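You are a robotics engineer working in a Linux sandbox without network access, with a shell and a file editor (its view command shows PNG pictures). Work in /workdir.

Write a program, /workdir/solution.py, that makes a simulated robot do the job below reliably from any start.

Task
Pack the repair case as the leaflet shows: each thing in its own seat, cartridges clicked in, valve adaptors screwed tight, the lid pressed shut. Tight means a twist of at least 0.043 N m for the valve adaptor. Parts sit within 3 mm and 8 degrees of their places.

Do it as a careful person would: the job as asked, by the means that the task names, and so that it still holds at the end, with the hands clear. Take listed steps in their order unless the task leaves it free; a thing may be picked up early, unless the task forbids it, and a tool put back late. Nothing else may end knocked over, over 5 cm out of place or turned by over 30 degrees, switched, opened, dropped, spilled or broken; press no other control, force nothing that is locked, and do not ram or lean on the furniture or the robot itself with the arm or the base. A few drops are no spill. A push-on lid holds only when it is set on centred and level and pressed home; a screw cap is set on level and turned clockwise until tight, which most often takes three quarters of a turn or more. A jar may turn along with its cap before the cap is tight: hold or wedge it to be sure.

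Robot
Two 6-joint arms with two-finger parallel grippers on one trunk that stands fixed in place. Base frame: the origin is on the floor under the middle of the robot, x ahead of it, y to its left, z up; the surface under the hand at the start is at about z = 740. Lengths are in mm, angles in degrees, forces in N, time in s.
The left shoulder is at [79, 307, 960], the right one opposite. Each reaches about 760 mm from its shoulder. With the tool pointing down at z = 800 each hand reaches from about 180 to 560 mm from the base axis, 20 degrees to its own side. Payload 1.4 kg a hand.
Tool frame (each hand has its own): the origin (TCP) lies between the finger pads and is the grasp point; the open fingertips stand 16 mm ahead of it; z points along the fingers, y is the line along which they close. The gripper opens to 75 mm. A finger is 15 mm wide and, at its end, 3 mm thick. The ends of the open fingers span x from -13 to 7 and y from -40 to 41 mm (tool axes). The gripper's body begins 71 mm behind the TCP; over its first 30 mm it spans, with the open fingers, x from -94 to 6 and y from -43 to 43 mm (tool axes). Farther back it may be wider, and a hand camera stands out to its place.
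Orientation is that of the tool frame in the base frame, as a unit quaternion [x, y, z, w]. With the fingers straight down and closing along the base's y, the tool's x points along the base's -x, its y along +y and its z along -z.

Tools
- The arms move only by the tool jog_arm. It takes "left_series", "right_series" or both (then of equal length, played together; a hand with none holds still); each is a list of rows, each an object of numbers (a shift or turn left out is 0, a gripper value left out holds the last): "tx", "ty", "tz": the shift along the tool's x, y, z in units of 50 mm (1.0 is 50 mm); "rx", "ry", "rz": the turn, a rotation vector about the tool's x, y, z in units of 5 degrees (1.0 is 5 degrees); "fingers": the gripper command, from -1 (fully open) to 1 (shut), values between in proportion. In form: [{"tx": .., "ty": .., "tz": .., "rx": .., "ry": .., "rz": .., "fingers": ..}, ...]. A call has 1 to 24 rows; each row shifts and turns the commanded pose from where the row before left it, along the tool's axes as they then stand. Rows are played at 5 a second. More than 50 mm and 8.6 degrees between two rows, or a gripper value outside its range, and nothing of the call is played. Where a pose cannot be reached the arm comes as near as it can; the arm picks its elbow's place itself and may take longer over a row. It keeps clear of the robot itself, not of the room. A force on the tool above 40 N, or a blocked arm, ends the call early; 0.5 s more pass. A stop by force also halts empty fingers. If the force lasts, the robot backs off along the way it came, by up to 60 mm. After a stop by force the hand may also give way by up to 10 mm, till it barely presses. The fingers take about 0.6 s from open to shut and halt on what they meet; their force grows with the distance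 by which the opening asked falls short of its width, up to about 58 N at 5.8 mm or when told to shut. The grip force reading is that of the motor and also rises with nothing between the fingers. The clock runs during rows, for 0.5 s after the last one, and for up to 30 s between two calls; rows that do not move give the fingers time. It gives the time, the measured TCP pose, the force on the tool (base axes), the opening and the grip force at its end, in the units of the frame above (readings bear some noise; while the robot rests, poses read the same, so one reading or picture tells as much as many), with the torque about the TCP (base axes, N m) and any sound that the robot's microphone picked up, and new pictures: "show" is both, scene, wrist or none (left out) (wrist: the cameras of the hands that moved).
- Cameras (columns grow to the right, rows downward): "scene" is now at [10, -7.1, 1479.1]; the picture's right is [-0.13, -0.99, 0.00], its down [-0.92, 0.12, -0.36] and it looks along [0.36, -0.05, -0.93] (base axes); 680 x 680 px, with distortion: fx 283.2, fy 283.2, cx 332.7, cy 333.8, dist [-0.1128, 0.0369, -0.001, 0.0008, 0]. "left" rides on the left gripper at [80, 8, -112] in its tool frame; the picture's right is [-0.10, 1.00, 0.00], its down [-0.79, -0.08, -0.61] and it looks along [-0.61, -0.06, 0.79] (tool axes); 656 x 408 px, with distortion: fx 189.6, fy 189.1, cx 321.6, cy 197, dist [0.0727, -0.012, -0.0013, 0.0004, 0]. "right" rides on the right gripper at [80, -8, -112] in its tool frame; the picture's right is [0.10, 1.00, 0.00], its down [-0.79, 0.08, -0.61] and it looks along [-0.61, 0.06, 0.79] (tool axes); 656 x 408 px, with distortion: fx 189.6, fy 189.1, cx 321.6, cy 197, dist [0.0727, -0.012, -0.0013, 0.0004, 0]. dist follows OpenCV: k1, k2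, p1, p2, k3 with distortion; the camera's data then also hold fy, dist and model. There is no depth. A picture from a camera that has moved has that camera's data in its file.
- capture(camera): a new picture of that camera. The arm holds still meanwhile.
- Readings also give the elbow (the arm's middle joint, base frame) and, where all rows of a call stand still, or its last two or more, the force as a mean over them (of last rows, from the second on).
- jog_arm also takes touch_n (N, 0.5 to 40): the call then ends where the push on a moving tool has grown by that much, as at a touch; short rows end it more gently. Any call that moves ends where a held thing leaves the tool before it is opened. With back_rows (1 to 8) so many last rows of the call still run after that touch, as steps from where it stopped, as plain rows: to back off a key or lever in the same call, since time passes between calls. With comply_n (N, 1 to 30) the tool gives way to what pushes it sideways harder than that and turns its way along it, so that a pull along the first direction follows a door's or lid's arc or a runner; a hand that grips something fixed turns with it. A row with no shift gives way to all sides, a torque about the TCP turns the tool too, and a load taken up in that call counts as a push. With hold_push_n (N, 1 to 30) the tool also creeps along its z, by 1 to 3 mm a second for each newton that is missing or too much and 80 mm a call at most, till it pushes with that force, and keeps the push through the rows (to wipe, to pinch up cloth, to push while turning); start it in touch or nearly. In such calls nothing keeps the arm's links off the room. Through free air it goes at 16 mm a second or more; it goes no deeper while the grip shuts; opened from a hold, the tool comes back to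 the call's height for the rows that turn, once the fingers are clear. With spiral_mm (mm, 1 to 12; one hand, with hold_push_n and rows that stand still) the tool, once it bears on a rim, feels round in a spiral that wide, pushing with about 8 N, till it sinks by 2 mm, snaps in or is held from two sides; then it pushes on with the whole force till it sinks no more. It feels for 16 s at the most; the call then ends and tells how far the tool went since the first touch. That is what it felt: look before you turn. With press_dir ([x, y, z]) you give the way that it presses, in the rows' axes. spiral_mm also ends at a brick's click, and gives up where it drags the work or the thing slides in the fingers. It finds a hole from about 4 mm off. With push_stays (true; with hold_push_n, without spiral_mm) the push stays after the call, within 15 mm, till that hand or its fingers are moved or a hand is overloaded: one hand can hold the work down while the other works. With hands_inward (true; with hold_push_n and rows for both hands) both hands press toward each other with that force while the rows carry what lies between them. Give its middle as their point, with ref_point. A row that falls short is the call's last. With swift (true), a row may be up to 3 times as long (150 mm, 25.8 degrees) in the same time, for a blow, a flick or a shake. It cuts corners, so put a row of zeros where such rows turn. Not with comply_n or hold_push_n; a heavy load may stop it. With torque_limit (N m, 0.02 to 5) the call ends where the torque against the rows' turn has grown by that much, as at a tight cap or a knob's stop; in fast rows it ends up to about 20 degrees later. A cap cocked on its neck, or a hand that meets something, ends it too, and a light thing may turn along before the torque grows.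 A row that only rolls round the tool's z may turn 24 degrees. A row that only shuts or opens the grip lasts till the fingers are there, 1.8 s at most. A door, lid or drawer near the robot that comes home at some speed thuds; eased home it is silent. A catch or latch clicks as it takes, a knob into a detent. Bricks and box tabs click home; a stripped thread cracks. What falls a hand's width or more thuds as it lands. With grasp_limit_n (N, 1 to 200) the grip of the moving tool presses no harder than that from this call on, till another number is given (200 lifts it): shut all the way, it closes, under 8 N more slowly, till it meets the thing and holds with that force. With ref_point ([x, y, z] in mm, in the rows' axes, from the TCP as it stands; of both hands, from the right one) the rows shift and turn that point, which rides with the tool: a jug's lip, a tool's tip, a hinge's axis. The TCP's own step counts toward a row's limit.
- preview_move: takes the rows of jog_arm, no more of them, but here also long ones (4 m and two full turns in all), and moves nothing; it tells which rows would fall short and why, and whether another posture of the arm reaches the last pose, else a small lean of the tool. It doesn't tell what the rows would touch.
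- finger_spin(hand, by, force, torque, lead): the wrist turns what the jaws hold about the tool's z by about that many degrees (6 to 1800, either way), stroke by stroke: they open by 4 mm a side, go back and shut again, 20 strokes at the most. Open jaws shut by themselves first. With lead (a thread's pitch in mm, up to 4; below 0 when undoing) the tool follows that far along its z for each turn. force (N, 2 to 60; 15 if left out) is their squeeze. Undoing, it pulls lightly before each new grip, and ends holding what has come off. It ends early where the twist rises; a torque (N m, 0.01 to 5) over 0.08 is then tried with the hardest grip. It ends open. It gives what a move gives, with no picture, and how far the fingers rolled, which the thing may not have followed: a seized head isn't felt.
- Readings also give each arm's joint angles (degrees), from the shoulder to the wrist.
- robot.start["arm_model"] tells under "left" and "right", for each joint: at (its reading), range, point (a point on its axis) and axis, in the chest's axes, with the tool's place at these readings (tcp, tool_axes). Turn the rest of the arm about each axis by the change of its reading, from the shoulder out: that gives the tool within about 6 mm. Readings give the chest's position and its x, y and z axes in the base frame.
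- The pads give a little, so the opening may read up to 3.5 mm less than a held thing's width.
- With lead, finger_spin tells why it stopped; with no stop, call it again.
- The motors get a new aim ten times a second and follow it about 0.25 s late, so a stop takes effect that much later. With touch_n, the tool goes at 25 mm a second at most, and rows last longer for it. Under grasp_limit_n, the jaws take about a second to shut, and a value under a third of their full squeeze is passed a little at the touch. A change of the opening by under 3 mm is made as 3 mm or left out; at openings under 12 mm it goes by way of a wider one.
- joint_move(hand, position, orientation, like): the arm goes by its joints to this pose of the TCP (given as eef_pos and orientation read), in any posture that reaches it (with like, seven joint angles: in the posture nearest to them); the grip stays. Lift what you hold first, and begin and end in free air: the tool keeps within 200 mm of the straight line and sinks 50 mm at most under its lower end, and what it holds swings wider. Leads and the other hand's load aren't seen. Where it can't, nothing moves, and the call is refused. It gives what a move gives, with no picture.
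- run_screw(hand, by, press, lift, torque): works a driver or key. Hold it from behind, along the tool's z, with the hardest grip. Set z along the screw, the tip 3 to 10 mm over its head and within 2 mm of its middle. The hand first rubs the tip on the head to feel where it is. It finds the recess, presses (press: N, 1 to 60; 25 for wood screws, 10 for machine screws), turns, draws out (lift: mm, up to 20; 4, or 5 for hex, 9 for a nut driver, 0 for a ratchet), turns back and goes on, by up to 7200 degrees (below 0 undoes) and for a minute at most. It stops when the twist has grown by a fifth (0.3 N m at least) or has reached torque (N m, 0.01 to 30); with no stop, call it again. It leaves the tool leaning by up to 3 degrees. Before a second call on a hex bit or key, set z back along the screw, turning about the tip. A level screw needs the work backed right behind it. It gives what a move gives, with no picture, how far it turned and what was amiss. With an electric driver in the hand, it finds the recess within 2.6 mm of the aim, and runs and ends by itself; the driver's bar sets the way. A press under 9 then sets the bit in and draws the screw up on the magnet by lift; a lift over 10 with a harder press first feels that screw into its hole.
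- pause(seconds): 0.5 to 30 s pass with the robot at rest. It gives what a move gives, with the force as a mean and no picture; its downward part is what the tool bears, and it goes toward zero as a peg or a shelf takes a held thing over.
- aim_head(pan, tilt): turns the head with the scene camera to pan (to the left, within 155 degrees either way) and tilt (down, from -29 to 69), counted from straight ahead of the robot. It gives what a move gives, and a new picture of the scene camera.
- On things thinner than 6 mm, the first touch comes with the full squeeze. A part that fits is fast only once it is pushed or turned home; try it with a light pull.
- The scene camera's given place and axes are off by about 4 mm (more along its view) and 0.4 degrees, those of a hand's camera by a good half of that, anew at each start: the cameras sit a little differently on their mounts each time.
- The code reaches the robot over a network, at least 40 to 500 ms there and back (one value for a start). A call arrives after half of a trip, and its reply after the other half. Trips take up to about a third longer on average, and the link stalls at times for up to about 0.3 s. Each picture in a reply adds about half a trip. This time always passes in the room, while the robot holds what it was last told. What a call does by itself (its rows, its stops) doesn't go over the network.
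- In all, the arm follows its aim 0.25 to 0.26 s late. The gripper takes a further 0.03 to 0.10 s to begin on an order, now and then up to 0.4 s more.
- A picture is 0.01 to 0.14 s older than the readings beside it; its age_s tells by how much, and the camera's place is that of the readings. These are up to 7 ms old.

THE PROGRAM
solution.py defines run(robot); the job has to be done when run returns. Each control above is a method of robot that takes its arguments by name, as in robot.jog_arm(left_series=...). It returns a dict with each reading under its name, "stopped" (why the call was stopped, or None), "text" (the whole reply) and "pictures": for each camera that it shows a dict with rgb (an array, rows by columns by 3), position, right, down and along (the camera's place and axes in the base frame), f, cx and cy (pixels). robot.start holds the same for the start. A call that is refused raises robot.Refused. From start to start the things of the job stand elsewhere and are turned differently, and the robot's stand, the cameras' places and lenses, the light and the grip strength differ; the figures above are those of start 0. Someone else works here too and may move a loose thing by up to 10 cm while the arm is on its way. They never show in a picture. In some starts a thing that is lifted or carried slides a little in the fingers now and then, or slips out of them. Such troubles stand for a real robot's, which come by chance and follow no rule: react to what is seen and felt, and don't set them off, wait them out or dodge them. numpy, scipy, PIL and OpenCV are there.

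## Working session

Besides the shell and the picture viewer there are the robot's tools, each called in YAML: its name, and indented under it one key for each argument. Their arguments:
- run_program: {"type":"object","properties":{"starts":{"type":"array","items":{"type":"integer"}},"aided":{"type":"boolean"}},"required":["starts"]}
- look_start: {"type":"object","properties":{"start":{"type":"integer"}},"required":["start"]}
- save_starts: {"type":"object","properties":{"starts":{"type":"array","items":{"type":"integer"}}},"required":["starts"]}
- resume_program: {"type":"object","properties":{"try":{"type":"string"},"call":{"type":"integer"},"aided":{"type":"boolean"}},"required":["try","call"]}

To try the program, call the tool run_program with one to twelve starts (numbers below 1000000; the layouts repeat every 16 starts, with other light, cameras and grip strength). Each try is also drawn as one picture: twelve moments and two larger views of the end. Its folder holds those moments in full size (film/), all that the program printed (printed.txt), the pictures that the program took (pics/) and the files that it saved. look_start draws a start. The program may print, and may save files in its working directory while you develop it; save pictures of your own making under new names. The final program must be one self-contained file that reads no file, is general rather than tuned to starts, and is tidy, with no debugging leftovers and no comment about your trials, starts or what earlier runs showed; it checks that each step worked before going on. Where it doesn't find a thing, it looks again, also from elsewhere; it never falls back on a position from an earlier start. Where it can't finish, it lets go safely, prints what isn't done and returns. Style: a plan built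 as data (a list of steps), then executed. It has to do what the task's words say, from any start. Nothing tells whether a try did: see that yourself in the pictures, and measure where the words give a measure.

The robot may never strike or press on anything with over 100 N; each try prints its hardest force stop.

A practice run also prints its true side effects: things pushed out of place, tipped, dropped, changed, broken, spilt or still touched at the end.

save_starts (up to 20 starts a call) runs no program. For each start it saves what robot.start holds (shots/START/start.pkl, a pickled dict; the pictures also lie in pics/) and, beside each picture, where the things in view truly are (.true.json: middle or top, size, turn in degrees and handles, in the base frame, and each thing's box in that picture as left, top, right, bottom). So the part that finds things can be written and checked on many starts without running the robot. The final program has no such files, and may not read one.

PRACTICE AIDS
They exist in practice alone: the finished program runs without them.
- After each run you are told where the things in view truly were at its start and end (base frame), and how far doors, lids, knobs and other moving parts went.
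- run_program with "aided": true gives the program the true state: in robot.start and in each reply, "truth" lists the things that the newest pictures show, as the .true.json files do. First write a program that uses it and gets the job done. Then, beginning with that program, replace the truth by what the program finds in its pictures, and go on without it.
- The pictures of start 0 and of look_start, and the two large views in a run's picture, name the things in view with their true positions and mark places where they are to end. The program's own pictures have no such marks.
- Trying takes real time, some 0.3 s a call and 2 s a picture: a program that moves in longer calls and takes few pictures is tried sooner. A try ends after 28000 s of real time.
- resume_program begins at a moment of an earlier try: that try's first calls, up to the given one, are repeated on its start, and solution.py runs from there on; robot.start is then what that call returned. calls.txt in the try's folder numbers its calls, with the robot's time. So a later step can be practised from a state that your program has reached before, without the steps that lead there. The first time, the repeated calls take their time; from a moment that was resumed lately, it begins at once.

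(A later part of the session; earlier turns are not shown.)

```bash
cd /workdir; cat src/a_head.py src/c_kin.py src/h_arm.py src/i_room.py
```

```text
"""Pack the touring repair case as its leaflet shows.

The head camera finds the things on the bench. A hand camera then measures each thing, and the
case, by matching a drawing of it to the picture. The joints are steered one by one against their
friction. Lengths are in mm, angles in degrees, and a pose is a 4 x 4 matrix.
"""
import itertools
import math
from dataclasses import dataclass, field

import cv2
import numpy as np
from scipy.optimize import least_squares
from scipy.spatial.transform import Rotation

BENCH_Z = 740.0


class Trouble(Exception):
    """A step did not go as it should."""


# ---------------------------------------------------------------- poses

def pose(place=(0, 0, 0), turn=None):
    result = np.zeros(np.shape(place)[:-1] + (4, 4)) + np.eye(4)
    result[..., :3, 3] = place
    if turn is not None:
        result[..., :3, :3] = turn
    return result


def shift(x=0.0, y=0.0, z=0.0):
    return pose(np.stack(np.broadcast_arrays(x, y, z), -1))


def turn_in_plane(angle, i, j):
    result = np.zeros(np.shape(angle) + (4, 4)) + np.eye(4)
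    c, s = np.cos(np.radians(angle)), np.sin(np.radians(angle))
    result[..., i, i], result[..., i, j], result[..., j, i], result[..., j, j] = c, -s, s, c
    return result


def turn_x(angle):
    return turn_in_plane(angle, 1, 2)


def turn_y(angle):
    return turn_in_plane(angle, 2, 0)


def turn_z(angle):
    return turn_in_plane(angle, 0, 1)


def inverse(frame):
    return np.linalg.inv(frame)


def carry(frame, points):
    """Points in the frame's parent; a stack of frames takes a list of points."""
    turned = np.asarray(points, float) @ np.swapaxes(frame[..., :3, :3], -1, -2)
    return turned + (frame[:3, 3] if frame.ndim == 2 else frame[..., None, :3, 3])


def from_six(six):
    """The pose of a shift and a rotation vector."""
    return pose(six[:3], cv2.Rodrigues(np.radians(np.asarray(six[3:6], float)))[0])


def to_six(frame):
    turn = Rotation.from_matrix(frame[..., :3, :3]).as_rotvec()
    return np.concatenate([frame[..., :3, 3], np.degrees(turn)], -1)


def between(first, second, share):
    """The pose at a share of the straight way from one pose to another."""
    return first @ from_six(to_six(inverse(first) @ second) * share)


def angle_of(y, x):
    return np.degrees(np.arctan2(y, x))


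def yaw_of(frame, axis=0):
    return angle_of(frame[..., 1, axis], frame[..., 0, axis])


def lean_of(frame):
    """How far the z axis stands from upright."""
    return np.degrees(np.arccos(np.clip(frame[..., 2, 2], -1, 1)))


def wrapped(angle, period=360.0):
    return (angle + period / 2) % period - period / 2


def norm(vectors):
    return np.linalg.norm(vectors, axis=-1)


# ---------------------------------------------------------------- the arms' build

SIGNS = {"left": -1, "right": 1}
JOINT_RANGE = np.array([[-148, -88, 16, -88, 2, -118], [173, 118, 175, 88, 178, 118]], float)
UPPER_ARM, FOREARM, WRIST_LINK = 264.0, (-60.0, 0.0, 245.0), 74.0
TCP_FROM_WRIST = np.array([44.0, 0.0, 166.3])
DOWN = turn_y(180)


def arm_base(side):
    return np.array([60.0, -300.0 * SIGNS[side], 960.0])


def elbow_pose(side, joints):
    turned = pose(arm_base(side)) @ turn_z(SIGNS[side] * joints[..., 0])
    return turned @ shift(20) @ turn_y(joints[..., 1]) @ shift(z=UPPER_ARM)


def tool_pose(side, joints):
    sign = SIGNS[side]
    wrist = elbow_pose(side, joints) @ turn_y(joints[..., 2]) @ pose(FOREARM) @ turn_y(joints[..., 3])
    hand = shift(z=WRIST_LINK) @ turn_x(sign * (joints[..., 4] - 90)) @ turn_z(sign * joints[..., 5])
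    return wrist @ hand @ pose(TCP_FROM_WRIST)


def joints_for(side, tool, least_elbow=0.0):
    """The joint angles for tool poses. Those that are too far off for the least bend of the elbow are drawn in."""
    sign = SIGNS[side]
    x, y, z = np.moveaxis((tool @ pose(-TCP_FROM_WRIST))[..., :3, 3] - arm_base(side), -1, 0)
    heading = angle_of(y, x)
    seen = turn_z(-heading) @ tool
    pitch = angle_of(seen[..., 0, 2], seen[..., 2, 2]) % 360
    swing = -np.degrees(np.arcsin(np.clip(seen[..., 1, 2], -1, 1)))
    roll = yaw_of(turn_x(-swing) @ turn_y(-pitch) @ seen)
    out = np.hypot(x, y) - 20 - WRIST_LINK * np.sin(np.radians(pitch))
    up = z - WRIST_LINK * np.cos(np.radians(pitch))
    forearm = norm(FOREARM)
    bend = np.arccos(np.clip((out ** 2 + up ** 2 - UPPER_ARM ** 2 - forearm ** 2) / (2 * UPPER_ARM * forearm), -1, 1))
    bend = np.maximum(bend, np.radians(least_elbow + angle_of(FOREARM[0], FOREARM[2])))
    shoulder = angle_of(out, up) - angle_of(forearm * np.sin(bend), UPPER_ARM + forearm * np.cos(bend))
    elbow = np.degrees(bend) - angle_of(FOREARM[0], FOREARM[2])
    return np.stack([sign * heading, shoulder, elbow, pitch - shoulder - elbow, 90 + sign * swing, sign * roll], -1)


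def joint_room(joints):
    """How far the nearest joint is from an end of its range."""
    return np.minimum(joints - JOINT_RANGE[0], JOINT_RANGE[1] - joints).min(-1)


def leverage(side, joints, point=(0, 0, 0)):
    """How a point of the tool shifts, and how the tool turns, for a degree of each joint: a 6 x 6 matrix."""
    here, nudged = (tool_pose(side, angles) @ pose(point) for angles in (joints, joints + 0.01 * np.eye(6)))
    return np.hstack([nudged[:, :3, 3] - here[:3, 3], to_six(nudged @ inverse(here))[:, 3:]]).T / 0.01


def read_joints(side, reply):
    """The joint readings, with their rounding undone by the places of the tool and the elbow."""
    def places(angles):
        return np.concatenate([tool_pose(side, angles)[..., :3, 3], elbow_pose(side, angles)[..., :3, 3]], -1)

    joints = np.delete(np.array(reply[side + "_joint angles"], float), 2)
    slope = (places(joints + 0.01 * np.eye(6)) - places(joints)).T / 0.01
    miss = np.concatenate([reply[side + "_eef_pos"], reply[side + "_elbow"]]) - places(joints)
    weighted = slope.T * [100, 100, 100, 9, 9, 0]
    return joints + np.linalg.solve(weighted @ slope + 800 * np.eye(6), weighted @ miss)


# ---------------------------------------------------------------- the arms

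FINGER = loft([(z, back, front, 0.3, thick) for z, back, front, thick in (
    (15, -5.3, 2, 1.1), (12.5, -7.2, 6.8, 2), (3.9, -15.2, 5.5, 4.8), (-9, -24, 5, 7.2),
    (-26, -35, 6, 12.8), (-46, -50, 6, 21.6), (-59, -59, 7, 24))], (50, 50, 50), 8).moved(shift(z=1))
PALM = joined([box((-94, 12), (-64, 64), (-104, -57), BLACK, 12), box((-80, -6), (-36, 36), (-190, -104), BLACK, 12)])
FULL_OPENING = 75.0
PINCH = np.array([-1.0, 0.0, 7.5])
LINE_OF_SIGHT = np.array([-0.56, 0, 0.83])
SHOULDER, ROLL = 1, 5
SHOULDER_ALONE = np.eye(6)[SHOULDER]
TRAIL = {1: np.array([0.5, 1.4, 0.7, 0.85, 0.85, 0.83]), -1: np.array([0.5, 2.1, 1.08, 0.98, 0.8, 0.83])}
TRAIL_GROWTH = {1: 0.9, -1: 2.4}
ROW_GRAIN = np.array([0.1, 0.1, 0.1, 0.01, 0.01, 0.01])
FIRM_PUSH = 7.0
AIM_LEAD = 14.0
STEADY_ELBOW = 50.0
KICK_GAIN = np.array([1.5, 1.5, 1.5, 2.7, 2.8, 2.6])
USUAL_PLAY = np.array([0.25, 0.0, 0.0, 0.2, 0.2, 0.1])
STIFFNESS = np.array([80.0, 80.0, 80.0, 10.0, 10.0, 10.0])


def fingers_mesh(opening):
    one = FINGER.moved(shift(y=opening / 2))
    return joined([one, one.moved(np.diag([1.0, -1, 1, 1]))])


class Arm:
    """One arm. `joints` are its true angles as far as they are known; `motors` are the readings it was told to reach."""

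    def __init__(self, robot, side):
        self.robot, self.side = robot, side
        self.offsets, self.slack, self.play = np.zeros(6), np.zeros(6), USUAL_PLAY
        self.chest, self.frame, self.local_frames = np.eye(4), np.eye(4), []
        self.load, self.parked = None, False
        self.readings = read_joints(side, robot.start)
        self.lose_step()
        self.mount = inverse(tool_pose(side, self.readings)) @ Picture(robot.start["pictures"][side]).camera
        self.note(robot.start)

    @property
    def joints(self):
        return self.readings + self.slack + self.offsets

    @property
    def tool(self):
        return self.tool_at(self.joints)

    @property
    def tip_height(self):
        return lowest(self.tool, finger_spots(self.opening))

    def tool_at(self, joints):
        return self.frame @ tool_pose(self.side, joints)

    def solve(self, tools, least_elbow=0.0):
        return joints_for(self.side, inverse(self.frame) @ tools, least_elbow)

    def crowding(self, tools, spots, margin=AIM_LEAD):
        """How far tool poses have to move ahead for the robot, going by its own readings, to hold some spots clear of its deck."""
        x, y, z = np.moveaxis(carry(tool_pose(self.side, self.solve(tools) - self.offsets), spots), -1, 0)
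        return np.where((np.abs(z - 826) < 35 + margin / 2) & (np.abs(y) < 450 + margin), 170 + margin - x, 0).max(-1, initial=0)

    def upward(self, tool, heights):
        """The tool at growing heights over a pose, on a way that bends round the deck."""
        tools = shift(z=heights) @ tool
        return shift(np.maximum.accumulate(self.crowding(tools, finger_spots(self.opening)))) @ tools

    def correct(self, change):
        """Take in that the hand, hereabouts, truly is elsewhere by a change of pose."""
        self.frame = change @ self.frame
        self.local_frames.insert(0, (self.tool[:2, 3], self.frame))

    def deepen(self, depth):
        """Take in that the camera truly sits lower over the fingertips, along its line of sight to them."""
        self.mount = pose(depth * LINE_OF_SIGHT / LINE_OF_SIGHT[2]) @ self.mount

    def recall_frame(self, place):
        """Use the correction that was last made near a place, if there is one."""
        self.frame = next((frame for spot, frame in self.local_frames if norm(spot - place[:2]) < 110), self.chest)

    def note(self, reply):
        readings = read_joints(self.side, reply)
        self.slack = np.clip(self.slack + self.readings - readings, -self.play / 2, self.play / 2)
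        self.readings, self.opening, self.reply = readings, reply[self.side + "_width"], reply
        if self.load and any(sound in str(reply.get("heard")) for sound in ("snap", "click")):
            self.load.thing.seat = self.load.catch
        return reply

    def call(self, control, **arguments):
        try:
            return self.note(getattr(self.robot, control)(**arguments))
        except self.robot.Refused as refusal:
            raise Trouble(f"the robot refused {control}: {refusal}") from refusal

    def lose_step(self):
        self.motors, self.aim, self.in_step = self.readings, tool_pose(self.side, self.readings), False

    def regain_step(self):
        """Give the motors a known aim again. The hand has to be in free air."""
        if not self.in_step:
            angles = np.clip(self.readings, JOINT_RANGE[0] + 1, JOINT_RANGE[1] - 1)
            aim = tool_pose(self.side, angles)
            self.call("joint_move", hand=self.side, position=aim[:3, 3].tolist(), like=np.insert(angles, 2, 0).tolist(),
                      orientation=Rotation.from_matrix(aim[:3, :3]).as_quat().tolist())
            self.motors, self.aim, self.in_step = angles, aim, True

    def jog(self, rows, **options):
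        reply = self.call("jog_arm", **{self.side + "_series": rows}, **options)
        if reply["stopped"] or any(words in reply["text"] for words in ("out of reach", "would meet")):
            self.lose_step()
            return False
        return True

    def send(self, aims, moving=True, **options):
        """Take the aim of the moving joints through true angles, one set a row. Tells whether all were played.

        The aim also bears the weight of what is held. The robot rounds each row, so the rows are rounded here.
        """
        aims = np.where(moving, np.clip(np.asarray(aims) - self.offsets, *JOINT_RANGE), self.motors)
        self.motors, rows = aims[-1], []
        if self.load:
            aims = aims + [self.bend(angles + self.offsets, self.load.foot, [0, 0, self.load.thing.kind.weight]) for angles in aims]
        for target in tool_pose(self.side, aims):
            whole = to_six(inverse(self.aim) @ target)
            for left in range(math.ceil(max(norm(whole[:3]) / 48, norm(whole[3:]) / 8.3, 0.1)), 0, -1):
                step = np.rint(to_six(inverse(self.aim) @ target) / left / ROW_GRAIN) * ROW_GRAIN
                rows.append(dict(zip(("tx", "ty", "tz", "rx", "ry", "rz"), (step / [50, 50, 50, 5, 5, 5]).tolist())))
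                self.aim = self.aim @ from_six(step)
        return all(self.jog(rows[first:first + 24], **options) for first in range(0, len(rows), 24))

    def relax(self):
        """Stop pushing down on whatever is touched."""
        rest = self.joints - self.slack
        self.send([rest - 0.55 * self.friction(rest, -np.ones(6)) * SHOULDER_ALONE] * 2 + [rest])

    def friction(self, joints, ways):
        """How far the aim has to run ahead of joints that move the given ways. The shoulder's friction grows with the reach."""
        reach = norm((tool_pose(self.side, joints) @ [-44, 0, -120, 1])[..., :2] - arm_base(self.side)[:2]) / 440 - 1
        return np.where(ways > 0, *(TRAIL[way] + np.multiply.outer(reach, TRAIL_GROWTH[way] * SHOULDER_ALONE) for way in (1, -1)))

    def bend(self, joints, point, force):
        """How far the aim has to lie beyond the joints for a point of the tool to push with a force, in the base frame's axes."""
        return leverage(self.side, joints, point)[:3].T @ force * np.degrees(1) ** 2 / 1000 / STIFFNESS

    def follow(self, path, firmly=False, bearing=None, **options):
        """Move the joints along a path with the aim ahead by their friction, then let the aim rest on its end.

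        On the way it may bear on something, with a point and a force. Firmly, the shoulder ends with a push on what is in the way.
        """
        path = np.asarray(path)
        steps = np.diff(np.vstack([self.joints, path]), axis=0)
        ways = np.sign(steps) * (np.abs(steps) > 0.004)
        ends = path + ways * self.play / 2
        aims = ends + ways * self.friction(path, ways) + (np.array([self.bend(joints, *bearing) for joints in path]) if bearing else 0)
        push = SHOULDER_ALONE * self.bend(path[-1], PINCH, [0, 0, -FIRM_PUSH])
        last = aims[-1] + np.outer([0.5, 1, 1, 1] if firmly else [0, 0], push)
        return self.send([*aims, *last, ends[-1]], ways.any(0) | bool(bearing) | (firmly * SHOULDER_ALONE > 0), **options)

    def glide(self, goal, pace=4.0, **options):
        """Move the tool straight to a pose, by about `pace` mm a row."""
        start = self.tool
        whole = to_six(inverse(start) @ goal)
        count = max(5, math.ceil(max(norm(whole[:3]), 4 * norm(whole[3:])) / pace))
        shares = np.linspace(0, 1, count + 1)[1:]
        return self.follow(self.solve(np.array([between(start, goal, share * (1.6 - 0.6 * share)) for share in shares])), **options)

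    def lift(self, height, pace=4.0):
        """Raise the tool, drawing it in where the arm would else be stretched so far that it trembles."""
        joints = self.solve(self.upward(self.tool, [height])[0], min(self.joints[2] + height / 4, STEADY_ELBOW))
        return self.glide(self.tool_at(joints), pace)

    def nudge(self, change, extra):
        """Turn some joints by a little, each with a short kick that frees it from its friction. Tells which have stuck."""
        ways, before = np.sign(change), self.readings
        wanted = np.abs(change + self.slack + ways * self.play / 2)
        kick = self.friction(before, ways) + 0.2 + extra + np.minimum(KICK_GAIN * wanted, wanted + 1.6)
        self.send(before + self.offsets + ways * [kick, wanted + 0.7 * extra], ways != 0)
        return ways * (self.readings - before) < 0.3 * wanted * np.abs(ways)

    def change_to(self, point, goal, yaw=None):
        """The turns of the shoulder and the wrist that bring a point of the tool to a place, and the tool to a heading."""
        change, count = np.zeros(6), 3 if yaw is None else 4
        used, wanted = [SHOULDER, 3, 4, ROLL][:count], [0, 1, 2, 5][:count]
        for _ in range(3):
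            tool = self.tool_at(self.joints + change)
            miss = np.append(goal - carry(tool, point), wrapped((yaw or 0) - yaw_of(tool, 1)))[:count]
            slope = leverage(self.side, self.joints + change, point)[np.ix_(wanted, used)]
            change[used] += np.linalg.solve(slope.T @ slope + 0.02 * np.eye(count), slope.T @ miss)
        return change

    def trim(self, point, goal, yaw=None, aside=0.4, high=np.inf, tries=6):
        """Set the wrist so that the shoulder alone would take a point of the tool to a place; the shoulder
        follows if the point is farther than `high` from it. Returns how far aside it was aimed at first."""
        levers, misses, extra = norm(leverage(self.side, self.joints, point)[:3].T), [], np.zeros(6)
        margins = np.array([np.inf, high / levers[SHOULDER], np.inf, aside / levers[3], aside / levers[4], 0.25 * aside + 0.1])
        for _ in range(tries):
            change = self.change_to(point, goal, yaw)
            misses.append(norm((change * np.maximum(levers, 1))[3:]))
            change = np.clip(change, -3, 3) * (np.abs(change) > margins)
            if not (change.any() and self.in_step):
                break
            extra = np.where(self.nudge(change, extra), extra + 0.25, extra / 2)
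        return misses[0]

    def sink(self, point, gap, depth=0.0, firmly=False):
        """Lower a point of the tool by `gap` with the shoulder alone, then straight on by `depth`."""
        slope = leverage(self.side, self.joints, point)
        first, second = SHOULDER_ALONE * -gap / slope[2, SHOULDER], np.zeros(6)
        second[[SHOULDER, 3, 4]] = np.linalg.solve(slope[:3, [SHOULDER, 3, 4]], [0, 0, -depth])
        second *= np.abs(second) > 0.15
        shares = np.linspace(0, 1, 5)[1:, None]
        return self.follow(self.joints + np.vstack([first * shares] + [first + second * shares] * bool(depth)), firmly)

    def wrist_turns(self, joints, point, way):
        """The turns of the wrist alone that move a point of the tool sideways, and how far it rises with them."""
        slope = leverage(self.side, joints, point)[:, 3:]
        turns = np.linalg.solve(slope[[0, 1, 5]], [*way[:2], 0])
        return np.array([0, 0, 0, *turns]), slope[2] @ turns

    def shove(self, point, way):
        """Move a point of the tool sideways with the wrist alone, which gives way to what it meets."""
        return self.follow(self.joints + np.outer(np.linspace(0.2, 1, 5), self.wrist_turns(self.joints, point, way)[0]))

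    def raised(self, tool, gap):
        """The pose from which the shoulder alone lowers the tool by `gap`, to the given pose."""
        joints = self.solve(tool)
        return self.tool_at(joints + SHOULDER_ALONE * gap / leverage(self.side, joints)[2, SHOULDER])

    def touch_down(self, point, gap):
        """Lower a point of the tool till the hand rests on something, about `gap` below. Tells whether it does."""
        for stroke in (max(gap, 1), 1, 1):
            before = carry(self.tool, point)[2]
            self.sink(point, stroke, firmly=True)
            if before - carry(self.tool, point)[2] < stroke + 4:
                self.relax()
                return self.in_step
        return False

    def press(self, point, force, rows=4):
        """Push down with a point of the tool and let off again."""
        bend = self.bend(self.joints, point, [0, 0, -force])
        self.send(self.joints - self.slack + np.outer(np.minimum(np.arange(1, rows + 3) / rows, 1), bend))
        if self.in_step:
            start = self.joints - self.slack
            self.send([start + bend / 2, start, start])

    def open_to(self, opening):
        if abs(opening - self.opening) > 2:
            self.jog([{"fingers": float(np.clip(1 - 2 * opening / FULL_OPENING, -1, 1))}])

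    def shut(self, force):
        self.jog([{"fingers": 1.0}] + [{"tx": 0.0}] * 3, grasp_limit_n=force)

    def look(self, with_fingers=False):
        """A picture from the hand's camera, with the hand itself blanked out."""
        self.jog([{"tx": 0.0}], show="wrist")
        picture = Picture(self.reply["pictures"][self.side])
        picture.camera = self.tool @ self.mount
        parts = [PALM] if with_fingers else [PALM, fingers_mesh(self.opening)]
        return picture.without([part.moved(self.tool) for part in parts], 1)
# ---------------------------------------------------------------- room to move

MAP_CORNER, MAP_SHAPE = np.array([-100, -1000]), (2000, 1200)
DECK = box((-100, 162), (-440, 440), (790, 855), BLACK, 40)
CAMERA_BOX = box((-15, 15), (-22, 22), (-23, 1), BLACK, 10).moved(shift(80, 0, -112) @ turn_y(-37.6))


def spots_on(mesh, spacing):
    """Points that cover a mesh about evenly."""
    points = np.concatenate([mesh.corners(), mesh.quads.mean(1), ((mesh.quads + np.roll(mesh.quads, 1, 1)) / 2).reshape(-1, 3)])
    return points[np.unique(np.rint(points / spacing), axis=0, return_index=True)[1]]


BODY_SPOTS = spots_on(joined([box((-94, 8), (-48, 48), (-101, -69), BLACK, 12), box((-86, -2), (-60, 60), (-190, -101), BLACK, 12),
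                              box((8, 70), (-12, 12), (-112, -102), BLACK, 12), CAMERA_BOX]), 20)
FINGER_SPOTS = np.vstack([spots_on(FINGER.only(FINGER.quads[..., 2].min(1) > 0), 2.5), spots_on(FINGER, 10)])


def finger_spots(opening):
    one = carry(shift(y=np.asarray(opening) / 2), FINGER_SPOTS)
    return np.concatenate([one, one * [1, -1, 1]], -2)


def lowest(frame, points):
    """How high the lowest of some points is over the bench."""
    return carry(frame, points)[..., 2].min(-1) - BENCH_Z


def on_map(image, points):
    """A map's values under points of the base frame."""
    columns, rows = np.moveaxis(np.clip(points[..., :2] - MAP_CORNER + 0.5, 0, np.array(MAP_SHAPE[::-1]) - 1).astype(int), -1, 0)
    return image[rows, columns]


class Terrain:
    """How high things stand over the bench, widened by a small and by a large margin."""

    def __init__(self, fixtures, meshes):
        heights = fixtures.copy()
        for mesh in meshes:
            stamp(heights, mesh, MAP_CORNER, base=BENCH_Z)
        self.tight, self.loose = (cv2.dilate(heights, np.ones((size, size), np.uint8)) for size in (3, 25))

    def room(self, points, tight=False):
        """The least height of each set of points over what is under them."""
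        return (points[..., 2] - BENCH_Z - on_map(self.tight if tight else self.loose, points)).min(-1)


def paced(side, corners, pace):
    """Joint angles through the given ones, spaced for about `pace` mm a row."""
    tools = tool_pose(side, corners)
    lengths = np.maximum(norm(np.diff(tools[:, :3, 3], axis=0)), 4 * np.abs(np.diff(corners, axis=0)).max(1)) + 1e-6
    marks = np.concatenate([[0], np.cumsum(lengths)])
    shares = np.linspace(0, 1, 4 + math.ceil(marks[-1] / pace))[1:]
    eased = shares - np.sin(2 * np.pi * shares) / (2 * np.pi) * min(0.7, 0.2 + 4 / len(shares))
    return np.column_stack([np.interp(eased * marks[-1], marks, angles) for angles in corners.T])


def route(arm, goal, spots, terrain, margin=22.0):
    """Joint angles up, across and down to a tool pose, as low as is safe, or None."""
    start, elbow = arm.tool, min(arm.joints[2], arm.solve(goal)[2], STEADY_ELBOW)
    for level in np.arange(min(start[2, 3], goal[2, 3]), 1120, 12):
        rise, fall = (arm.upward(end, np.linspace(0, max(level - end[2, 3], 0), 8)) for end in (start, goal))
        across = arm.tool_at(np.linspace(*arm.solve(np.array([rise[-1], fall[-1]]), elbow), 48))
        across[:, 2, 3] = np.linspace(rise[-1, 2, 3], fall[-1, 2, 3], 48)
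        joints = np.clip(arm.solve(np.concatenate([rise, across, fall[::-1]]), elbow), JOINT_RANGE[0] + 2, JOINT_RANGE[1] - 2)
        tools = arm.tool_at(joints[7:-7])
        if terrain.room(carry(tools, spots)).min() > margin and arm.crowding(tools, spots).max() < 3:
            return joints
    return None


def parking(side):
    return shift(170, -520 * SIGNS[side], 1010) @ turn_z(-50 * SIGNS[side]) @ DOWN
```

```bash
cd /workdir; sed -n 1,330p src/m_hands.py
```

```text
# ---------------------------------------------------------------- taking and placing

FINE = (1.6, 1.0, 0.7)
LOOKOUTS = [(x, y) for x, ys in ((200, (120, 400, -400, -120)), (420, (-150, -450, 450, 150))) for y in ys]
SEARCH = [(0, 0), (0, 0), (0.9, 0), (-0.9, 0), (0, 0.9), (0, -0.9), (1.8, 0), (-1.8, 0)]
LID_OVERSHOOT, LID_HEADROOM = 14.0, 7.0
LENGTHWISE_DOWN, CROSSWISE_DOWN = [(share / 4, 1) for share in range(4, -1, -1)], [(0, share / 10) for share in range(9, -1, -1)]
CASE_FRICTION = 2.4
THREAD_PITCH, TIGHT_TWIST, FEWEST_TURNS, USUAL_TURNS, MOST_TURNS = 0.6, 0.06, 2.5, 5, 11


def meeting_point(sightings, height, height_spread, size):
    """The point that agrees best with some lines of sight, each from an eye to a measured point, and with a height."""
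    normal = np.diag([0, 0, height_spread ** -2])
    pull = normal @ [0, 0, height]
    for (eye, point), spread in zip(sightings[::-1], (0.4, 1.0)):
        along = np.outer(point - eye, point - eye) / norm(point - eye) ** 2
        weight = (np.eye(3) - along) / spread ** 2 + along / (220 / size) ** 2
        normal, pull = normal + weight, pull + weight @ point
    return np.linalg.solve(normal, pull)


@dataclass
class Load:
    """A thing in the fingers: the tool's pose in its frame, where it lay, where and how the hand's camera last
    measured it, whether a second look has confirmed that, and the seat that has caught it once a snap is heard."""
    thing: Thing
    grasp: np.ndarray
    opening: float
    origin: np.ndarray
    measured_at: np.ndarray = None
    measured_grasp: np.ndarray = None
    imprint: Imprint = None
    score: float = 0.0
    confirmed: bool = False
    catch: np.ndarray = None

    @property
    def foot(self):
        return inverse(self.grasp)[:3, 3]

    def pose(self, tool):
        return tool @ inverse(self.grasp)

    def spot(self, corner):
        """A corner of its underside, in the tool's frame."""
        return carry(inverse(self.grasp), corner * self.thing.kind.size / 2)


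class Hands:
    """Moves of the two arms over the bench."""

    def __init__(self, robot):
        self.robot, self.bench = robot, Bench()
        self.arms = [Arm(robot, side) for side in SIGNS]

    def travel(self, arm, goal, pace=28.0):
        """Go up, across and down to a tool pose, with the other arm out of the way."""
        for other in self.arms:
            if other is not arm and not other.parked and not np.allclose(goal, parking(arm.side)):
                self.park(other)
        if not arm.in_step:
            arm.lift(np.clip(BENCH_Z + 110 - arm.tool[2, 3], 0, 45))
            arm.regain_step()
        arm.parked = False
        arm.recall_frame(goal[:3, 3])
        spots, load = [BODY_SPOTS, finger_spots(arm.opening)[::4]], arm.load
        if load:
            spots.append(carry(inverse(load.grasp), spots_on(load.thing.kind.bulk, 8)))
        joints = route(arm, goal, np.vstack(spots), self.bench.terrain(load and load.thing))
        if joints is None:
            raise Trouble("there is no free way for the arm")
        self.check(arm, arm.follow(paced(arm.side, joints, pace)))

    def check(self, arm, played=True):
        if arm.load and arm.opening < 0.6 * arm.load.opening:
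            raise Trouble(f"the {arm.load.thing.kind.name} has left the fingers")
        if not played and (arm.load is None or arm.load.thing.seat is None):
            raise Trouble("the arm was stopped")

    def park(self, arm):
        if not arm.parked:
            self.travel(arm, parking(arm.side), 40)
            arm.parked = True

    def head_picture(self):
        """The bench from the head, with both arms out of the way."""
        for arm in self.arms:
            self.park(arm)
        picture = Picture(self.robot.aim_head(pan=0, tilt=60)["pictures"]["scene"])
        return picture.without([part.moved(arm.tool) for arm in self.arms for part in (PALM, fingers_mesh(arm.opening))], 7)

    def seek(self, finds):
        """Look for missing things with the hands' cameras: at doubtful finds, along the near edge where the head does not
        see, over the bench, and in the case."""
        bench = self.bench
        for place in [find.thing.centre[:2] for find in finds] + LOOKOUTS:
            arm = self.arms[int(place[1] < 0)]
            for tool in viewpoints(arm, np.array([*place, BENCH_Z]), bench.terrain(), 1) if bench.missing() else []:
                arm.open_to(0)
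                self.travel(arm, tool, 40)
                finds += bench.search(arm.look(), bench.loose()).things(bench.missing(), place, 220)
                mark("seek", side=arm.side, camera=arm.tool @ arm.mount, tool=arm.tool, finds=[(find.thing.kind.name, round(find.likeness, 2), find.thing.centre.round().tolist()) for find in finds])
                bench.adopt(finds, SURE)
        for arm in self.arms:
            for tool in viewpoints(arm, bench.case[:3, 3], bench.terrain(), 1) if set(bench.missing()) - {LID} else []:
                self.travel(arm, tool, 40)
                picture = self.sight_case(arm)
                search = CaseSearch(picture, bench.backdrop(picture), bench.case)
                finds += [find for find in map(search.stray, set(bench.missing()) - {LID}) if find.likeness > 0.6]
                mark("strays", side=arm.side, camera=picture.camera, tool=arm.tool, finds=[(find.thing.kind.name, round(find.likeness, 2), find.thing.centre.round().tolist()) for find in finds])
        bench.adopt(finds)

    def take_stock(self):
        """See anew where the case and the things are."""
        picture = self.head_picture()
        self.bench.follow_case(picture)
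        self.seek(self.bench.update(picture))

    def calibrate(self):
        """Look at the empty case from many postures, to learn how the arms and their cameras truly stand."""
        def view_of_case(arm):
            picture = arm.look()
            start = slide(picture, paint_case, picture.view_of(bench.case), 3, 45)
            return match(picture, paint_case, start, [30, 30, 30, 5, 5, 5], (4, 3, 2, *FINE))

        bench, sightings, mounts = self.bench, [], {arm: arm.mount for arm in self.arms}
        for arm in self.arms:
            for number, tool in enumerate(viewpoints(arm, bench.case[:3, 3], bench.terrain(), 6)):
                self.travel(arm, tool, 40)
                if number == 0:
                    mounts[arm] = arm.mount = find_mount(arm)
                    posture, sways = arm.joints, []
                    for way in (1, -1, 1):
                        arm.follow(posture - np.outer([1, 2, 2, 2, 1, 0], way * (USUAL_PLAY > 0)))
                        view = view_of_case(arm).view
                        sways.append((arm.readings + arm.offsets, way, view))
                    arm.play = fit_play(arm, sways)
                    arm.slack = -arm.play / 2
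                    mark("play", play=arm.play * 10, sways=sways)
                found = view_of_case(arm)
                if found.score > 0.5:
                    sightings.append((arm, arm.joints - arm.offsets, found.view))
                    fit_arms(self.arms, sightings, mounts, bench.case)

    def sight_case(self, arm):
        """Measure the case in a hand's picture; it also shows how high and level the hand truly is."""
        bench, picture = self.bench, arm.look()
        if arm.load:
            arm.load.thing.pose = arm.load.pose(arm.tool)
        clear, paint, view = picture.without(bench.meshes(*bench.packed()), 3), bench.painter(), picture.view_of(bench.case)
        found = match(clear, paint, view, [8, 8, 4, 0.7, 0.7, 3], (6, 4, 2.5, 1.6))
        for reach in (30, 80):
            if found.score < 0.4:
                wide = match(clear, paint, slide(clear, paint, view, 4, reach), [30, 30, 10, 1.2, 1.2, 10], (6, 4, 3, 2.5, 1.6))
                found = wide if wide.score > found.score + 0.1 else found
        if found.score < 0.25:
            raise Trouble("the case is not where it was")
        if not (arm.load and arm.load.thing.kind is LID):
            found = match(picture.without(bench.meshes(), 3), paint_case, found.view, [2, 2, 3, 1, 1, 1], FINE)
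        focus = shift(*np.clip(carry(inverse(bench.case), arm.tool[:3, 3])[:2], np.negative(CASE_HALF), CASE_HALF))
        mark("case", score=found.score, change=to_six(inverse(focus) @ inverse(view) @ found.view @ focus))
        seen = picture.camera @ found.view
        level = shift(*(seen @ focus)[:2, 3], BENCH_Z) @ turn_z(yaw_of(seen)) @ inverse(focus)
        arm.correct(level @ inverse(seen))
        picture.camera = arm.tool @ arm.mount
        bench.move_case(level)
        return picture

    def sight_load(self, arm):
        """Measure, over the bare bench, where the held thing sits in the fingers. At first its height in them is known by touch."""
        def fit(step):
            place, score = measured(picture, kind.mesh, pose(step * across[:, 0]) @ guess, spread, FINE, across)
            return place, score * min(filled(picture, kind.mesh.moved(place)) / 0.72, 1) ** 3

        load, whole = arm.load, arm.look()
        load.confirmed = load.imprint is not None and load.imprint.likeness(whole)[7] > 0.8
        mark("again", likeness=load.imprint and load.imprint.likeness(whole)[5:10] * 100)
        if load.confirmed:
            return
        kind, picture = load.thing.kind, whole.without(self.bench.meshes(load.thing), 0)
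        guess, across, picture.tones = load.pose(arm.tool), turn_z(yaw_of(arm.tool, 1) - 90)[:3, :3], VIVID_TONES
        spread = [2, 0.7, 1.5 if load.imprint else 0.12, 0.05, 0.05, 0.01 if kind.spins == ROUND else 0.5]
        found, score = fit(0)
        if score < 0.35:
            found, score = max((found, score), *map(fit, (-10.5, -7, -3.5, 3.5, 7, 10.5)), key=lambda each: each[1])
        mark("load", side=arm.side, kind=kind.name, guess=guess, found=found, score=score, camera=picture.camera, tool=arm.tool)
        if score < 0.2 or load.imprint and (score < load.score - 0.1 or norm((found - guess)[:3, 3]) > 4):
            raise Trouble(f"the {kind.name} has slipped in the fingers")
        load.thing.pose = found
        load.grasp = load.measured_grasp = inverse(found) @ arm.tool
        load.measured_at, load.imprint, load.score = arm.tool, Imprint(whole, load.thing.mesh), score

    def sight_thing(self, arm, thing, widely):
        """The line of sight to a thing on the bench, whose pose is brought up to date. Widely, it may lie any way nearby."""
        def fit(guess):
            spread = [15, 15, 8, 0.05, 0.05, 0.01 if guess.round else 12]
            return measured(picture, kind.mesh, guess.pose, spread, (2.5, *FINE), reach=40 if widely and guess is thing else 8)

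        def merit(each):
            place, score = each
            neck = filled(picture, NECK.moved(place)) if kind is CARTRIDGE else 0
            same_way = place[:3, 2] @ thing.pose[:3, 2]
            return score + 0.3 * neck + 0.02 * same_way - norm((carry(place, kind.centre) - thing.centre)[:2]) / 400

        kind, picture = thing.kind, arm.look().without(self.bench.meshes(thing), 0)
        finds = self.bench.search(picture).things([kind], thing.centre, 90) if widely else []
        guesses = [thing] + [find.thing for find in finds]
        guesses += [guess.turned(180) for guess in guesses if widely and not guess.round and len(kind.spins) != 2]
        fits = list(map(fit, guesses))
        found, score = max(fits, key=merit)
        mark("thing", side=arm.side, kind=kind.name, guess=thing.pose, found=found, score=score, camera=picture.camera, tool=arm.tool, scores=[round(f[1], 2) for f in fits])
        alike = any(find.likeness > 0.8 and norm(find.thing.centre - carry(found, kind.centre)) < 15 for find in finds)
        if widely and score < (0.28 if alike else 0.45):
            self.bench.disprove(thing)
            raise Trouble(f"the {kind.name} is not where it was")
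        behind_deck = not widely and not picture.without([DECK.moved(shift(4))]).shows(thing.centre[None])[0]
        found = found if score > 0.25 and not behind_deck else thing.pose
        sighting = picture.camera[:3, 3], carry(found, kind.centre)
        height = BENCH_Z + carry(kind.rests()[int(lean_of(found) > 45)], kind.centre)[2]
        centre = meeting_point([sighting], height, 2.5, kind.span)
        thing.pose = shift(*(centre - sighting[1])[:2], height - sighting[1][2]) @ found
        return sighting

    def take(self, arm, thing, tool, finely):
        """Look at a thing, feel for the bench beside it, and close the fingers on it: finely at the height that its seat
        asks for, else down at the bench. Tells whether it was where it was thought."""
        kind, grasp, before = thing.kind, inverse(thing.pose) @ tool, thing.pose
        terrain, width, low = self.bench.terrain(thing), float(kind.width_for(grasp)), grounded(tool, kind.width, kind.ledge)
        opening = next((width + more for more in (30, 22, 16) if terrain.room(carry(low, finger_spots(width + more + 8)), True) > -1),
                       width + 12)
        arm.open_to(opening)
        self.travel(arm, shift(z=HOVER) @ low)
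        sightings = [self.sight_thing(arm, thing, True)]
        spin = min(turn_z(np.array(kind.spins)), key=lambda spin: norm(to_six(inverse(before) @ thing.pose @ spin)[3:]))
        thing.pose = thing.pose @ spin
        change = to_six(inverse(before) @ thing.pose)
        if norm(change[:3]) > 25 or norm(change[3:]) > 12:
            return False
        self.check(arm, arm.glide(arm.raised(grounded(thing.pose @ grasp, opening, kind.ledge), 11), 5))
        if not arm.touch_down(PINCH, arm.tip_height - kind.ledge):
            raise Trouble("the fingers did not find the bench")
        rise = np.array([0, 0, kind.ledge - arm.tip_height])
        if norm(rise) > 14:
            raise Trouble("the fingers came down on something")
        arm.correct(pose(rise))
        sightings = [(eye + rise, point + rise) for eye, point in sightings]
        thing.pose = pose(meeting_point(sightings, thing.centre[2], 0.4, kind.span) - thing.centre) @ thing.pose
        mark("touch", rise=rise[2], side=arm.side, elbow=arm.joints[2], lean=lean_of(arm.tool @ DOWN), finely=finely)
        sightings.append(self.sight_thing(arm, thing, False))
        centre = meeting_point(sightings, thing.centre[2], 0.4, kind.span)
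        arm.correct(shift(z=thing.centre[2] - centre[2]))
        thing.pose = shift(*(centre - thing.centre)[:2]) @ thing.pose
        tool = thing.pose @ grasp if finely else grounded(thing.pose @ grasp, opening, kind.ledge)
        if finely:
            arm.trim(PINCH, carry(tool, PINCH), yaw_of(tool, 1), aside=0.7, high=1.3)
            self.check(arm, arm.in_step and norm(carry(arm.tool, PINCH) - carry(tool, PINCH)) < 5)
            if kind.ribbed:
                width = 8.0
                arm.open_to(12.5)
                arm.touch_down(PINCH, 2.5)
                arm.correct(shift(z=np.clip(LEVER_TOP - arm.tip_height, -3, 3)))
        elif norm((carry(arm.tool, PINCH) - carry(tool, PINCH))[:2]) > 2.5:
            arm.sink(PINCH, -10)
            arm.trim(PINCH, carry(tool, PINCH), yaw_of(tool, 1), aside=1.5)
            arm.touch_down(PINCH, arm.tip_height - kind.ledge)
        arm.shut(kind.grip)
        self.hold(arm, thing, width)
        if finely:
            self.sight_load(arm)
        return True

    def pick_out(self, arm, thing, tool):
        """Look closely at a thing that lies loose in the case, and pinch it as low as its neighbours allow."""
        bench, kind, grasp = self.bench, thing.kind, inverse(thing.pose) @ tool
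        width = float(kind.width_for(grasp))
        arm.open_to(width + 12)
        self.travel(arm, shift(z=HOVER) @ tool)
        picture = self.sight_case(arm)
        found, score = measured(picture, kind.mesh, thing.pose, [8, 8, 3, 0.05, 0.05, 0.01 if thing.round else 12], (2.5, *FINE),
                                reach=12, backdrop=bench.backdrop(picture))
        mark("thing", side=arm.side, kind=kind.name, guess=thing.pose, found=found, score=score, camera=picture.camera, tool=arm.tool)
        thing.pose, thing.astray = found if score > 0.35 else thing.pose, False
        tool = skimming(thing.pose @ grasp, width + 12, bench.terrain(thing))
        self.close_on_case(arm, inverse(bench.case) @ tool, width + 12, kind.grip)
        bench.disproved += [thing] * bool(score < 0.35)
        self.hold(arm, thing, width)

    def hold(self, arm, thing, width):
        """Note that the fingers have drawn a thing to their middle and squared it, and lift it."""
        kind, heading, pinch = thing.kind, yaw_of(arm.tool, 1), carry(arm.tool, PINCH)
        mark("shut", opening=arm.opening, off=(inverse(thing.pose) @ arm.tool @ pose(PINCH))[:2, 3], tips=arm.tip_height)
        if not 0.4 * width < arm.opening < width + 3:
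            arm.open_to(kind.width + 20)
            raise Trouble(f"the fingers missed the {kind.name}")
        if kind.spins != ROUND or lean_of(thing.pose) > 45:
            heading -= wrapped(heading - yaw_of(thing.pose, 1), 90)
        squaring = cv2.Rodrigues(np.cross(turn_z(heading)[:3, 0], arm.tool[:3, 1]))[0]
        squared = pose(pinch, squaring) @ pose(-pinch) @ thing.pose
        aside = carry(inverse(arm.tool) @ squared, kind.centre)[1]
        arm.load, thing.seat = Load(thing, inverse(squared) @ arm.tool @ shift(y=aside), arm.opening, thing.pose), None
        self.check(arm, arm.sink(PINCH, -9) and arm.lift(23))

    def let_go(self, arm, more=8.0):
        thing = arm.load.thing
        thing.pose = arm.load.pose(arm.tool) if thing.seat is None else self.bench.case @ thing.seat
        arm.open_to(arm.opening + more)
        arm.load = None
        arm.lift(HOVER, 2.5)
        return thing

    def set_down(self, arm, tool, rest):
        """Stand the held thing on the bench, from a tool pose that leaves it resting as given."""
        load, thing = arm.load, arm.load.thing
        held = np.vstack([carry(inverse(load.grasp), thing.kind.outline), finger_spots(arm.opening)])
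        tool = shift(z=-lowest(tool, held)) @ tool
        self.travel(arm, arm.raised(tool, 18))
        arm.touch_down(load.foot, lowest(arm.tool, held))
        self.check(arm)
        arm.correct(shift(z=-lowest(arm.tool, held)))
        self.let_go(arm, 18)
        lying = lean_of(rest) > 45
        turn = 0.0 if thing.kind.spins == ROUND and not lying else wrapped(yaw_of(thing.pose, 2 * lying) - yaw_of(rest, 2 * lying))
        centre = carry(rest, thing.kind.centre)
        thing.pose = shift(*thing.centre[:2]) @ turn_z(turn) @ shift(*-centre[:2]) @ rest

    def gaps(self, arm):
        """How high the corners of the held thing's underside are over the rim of its seat."""
        kind = arm.load.thing.kind
        return carry(arm.load.pose(arm.tool), kind.underside)[:, 2] - BENCH_Z - kind.seats[0][2, 3] - kind.rim
```

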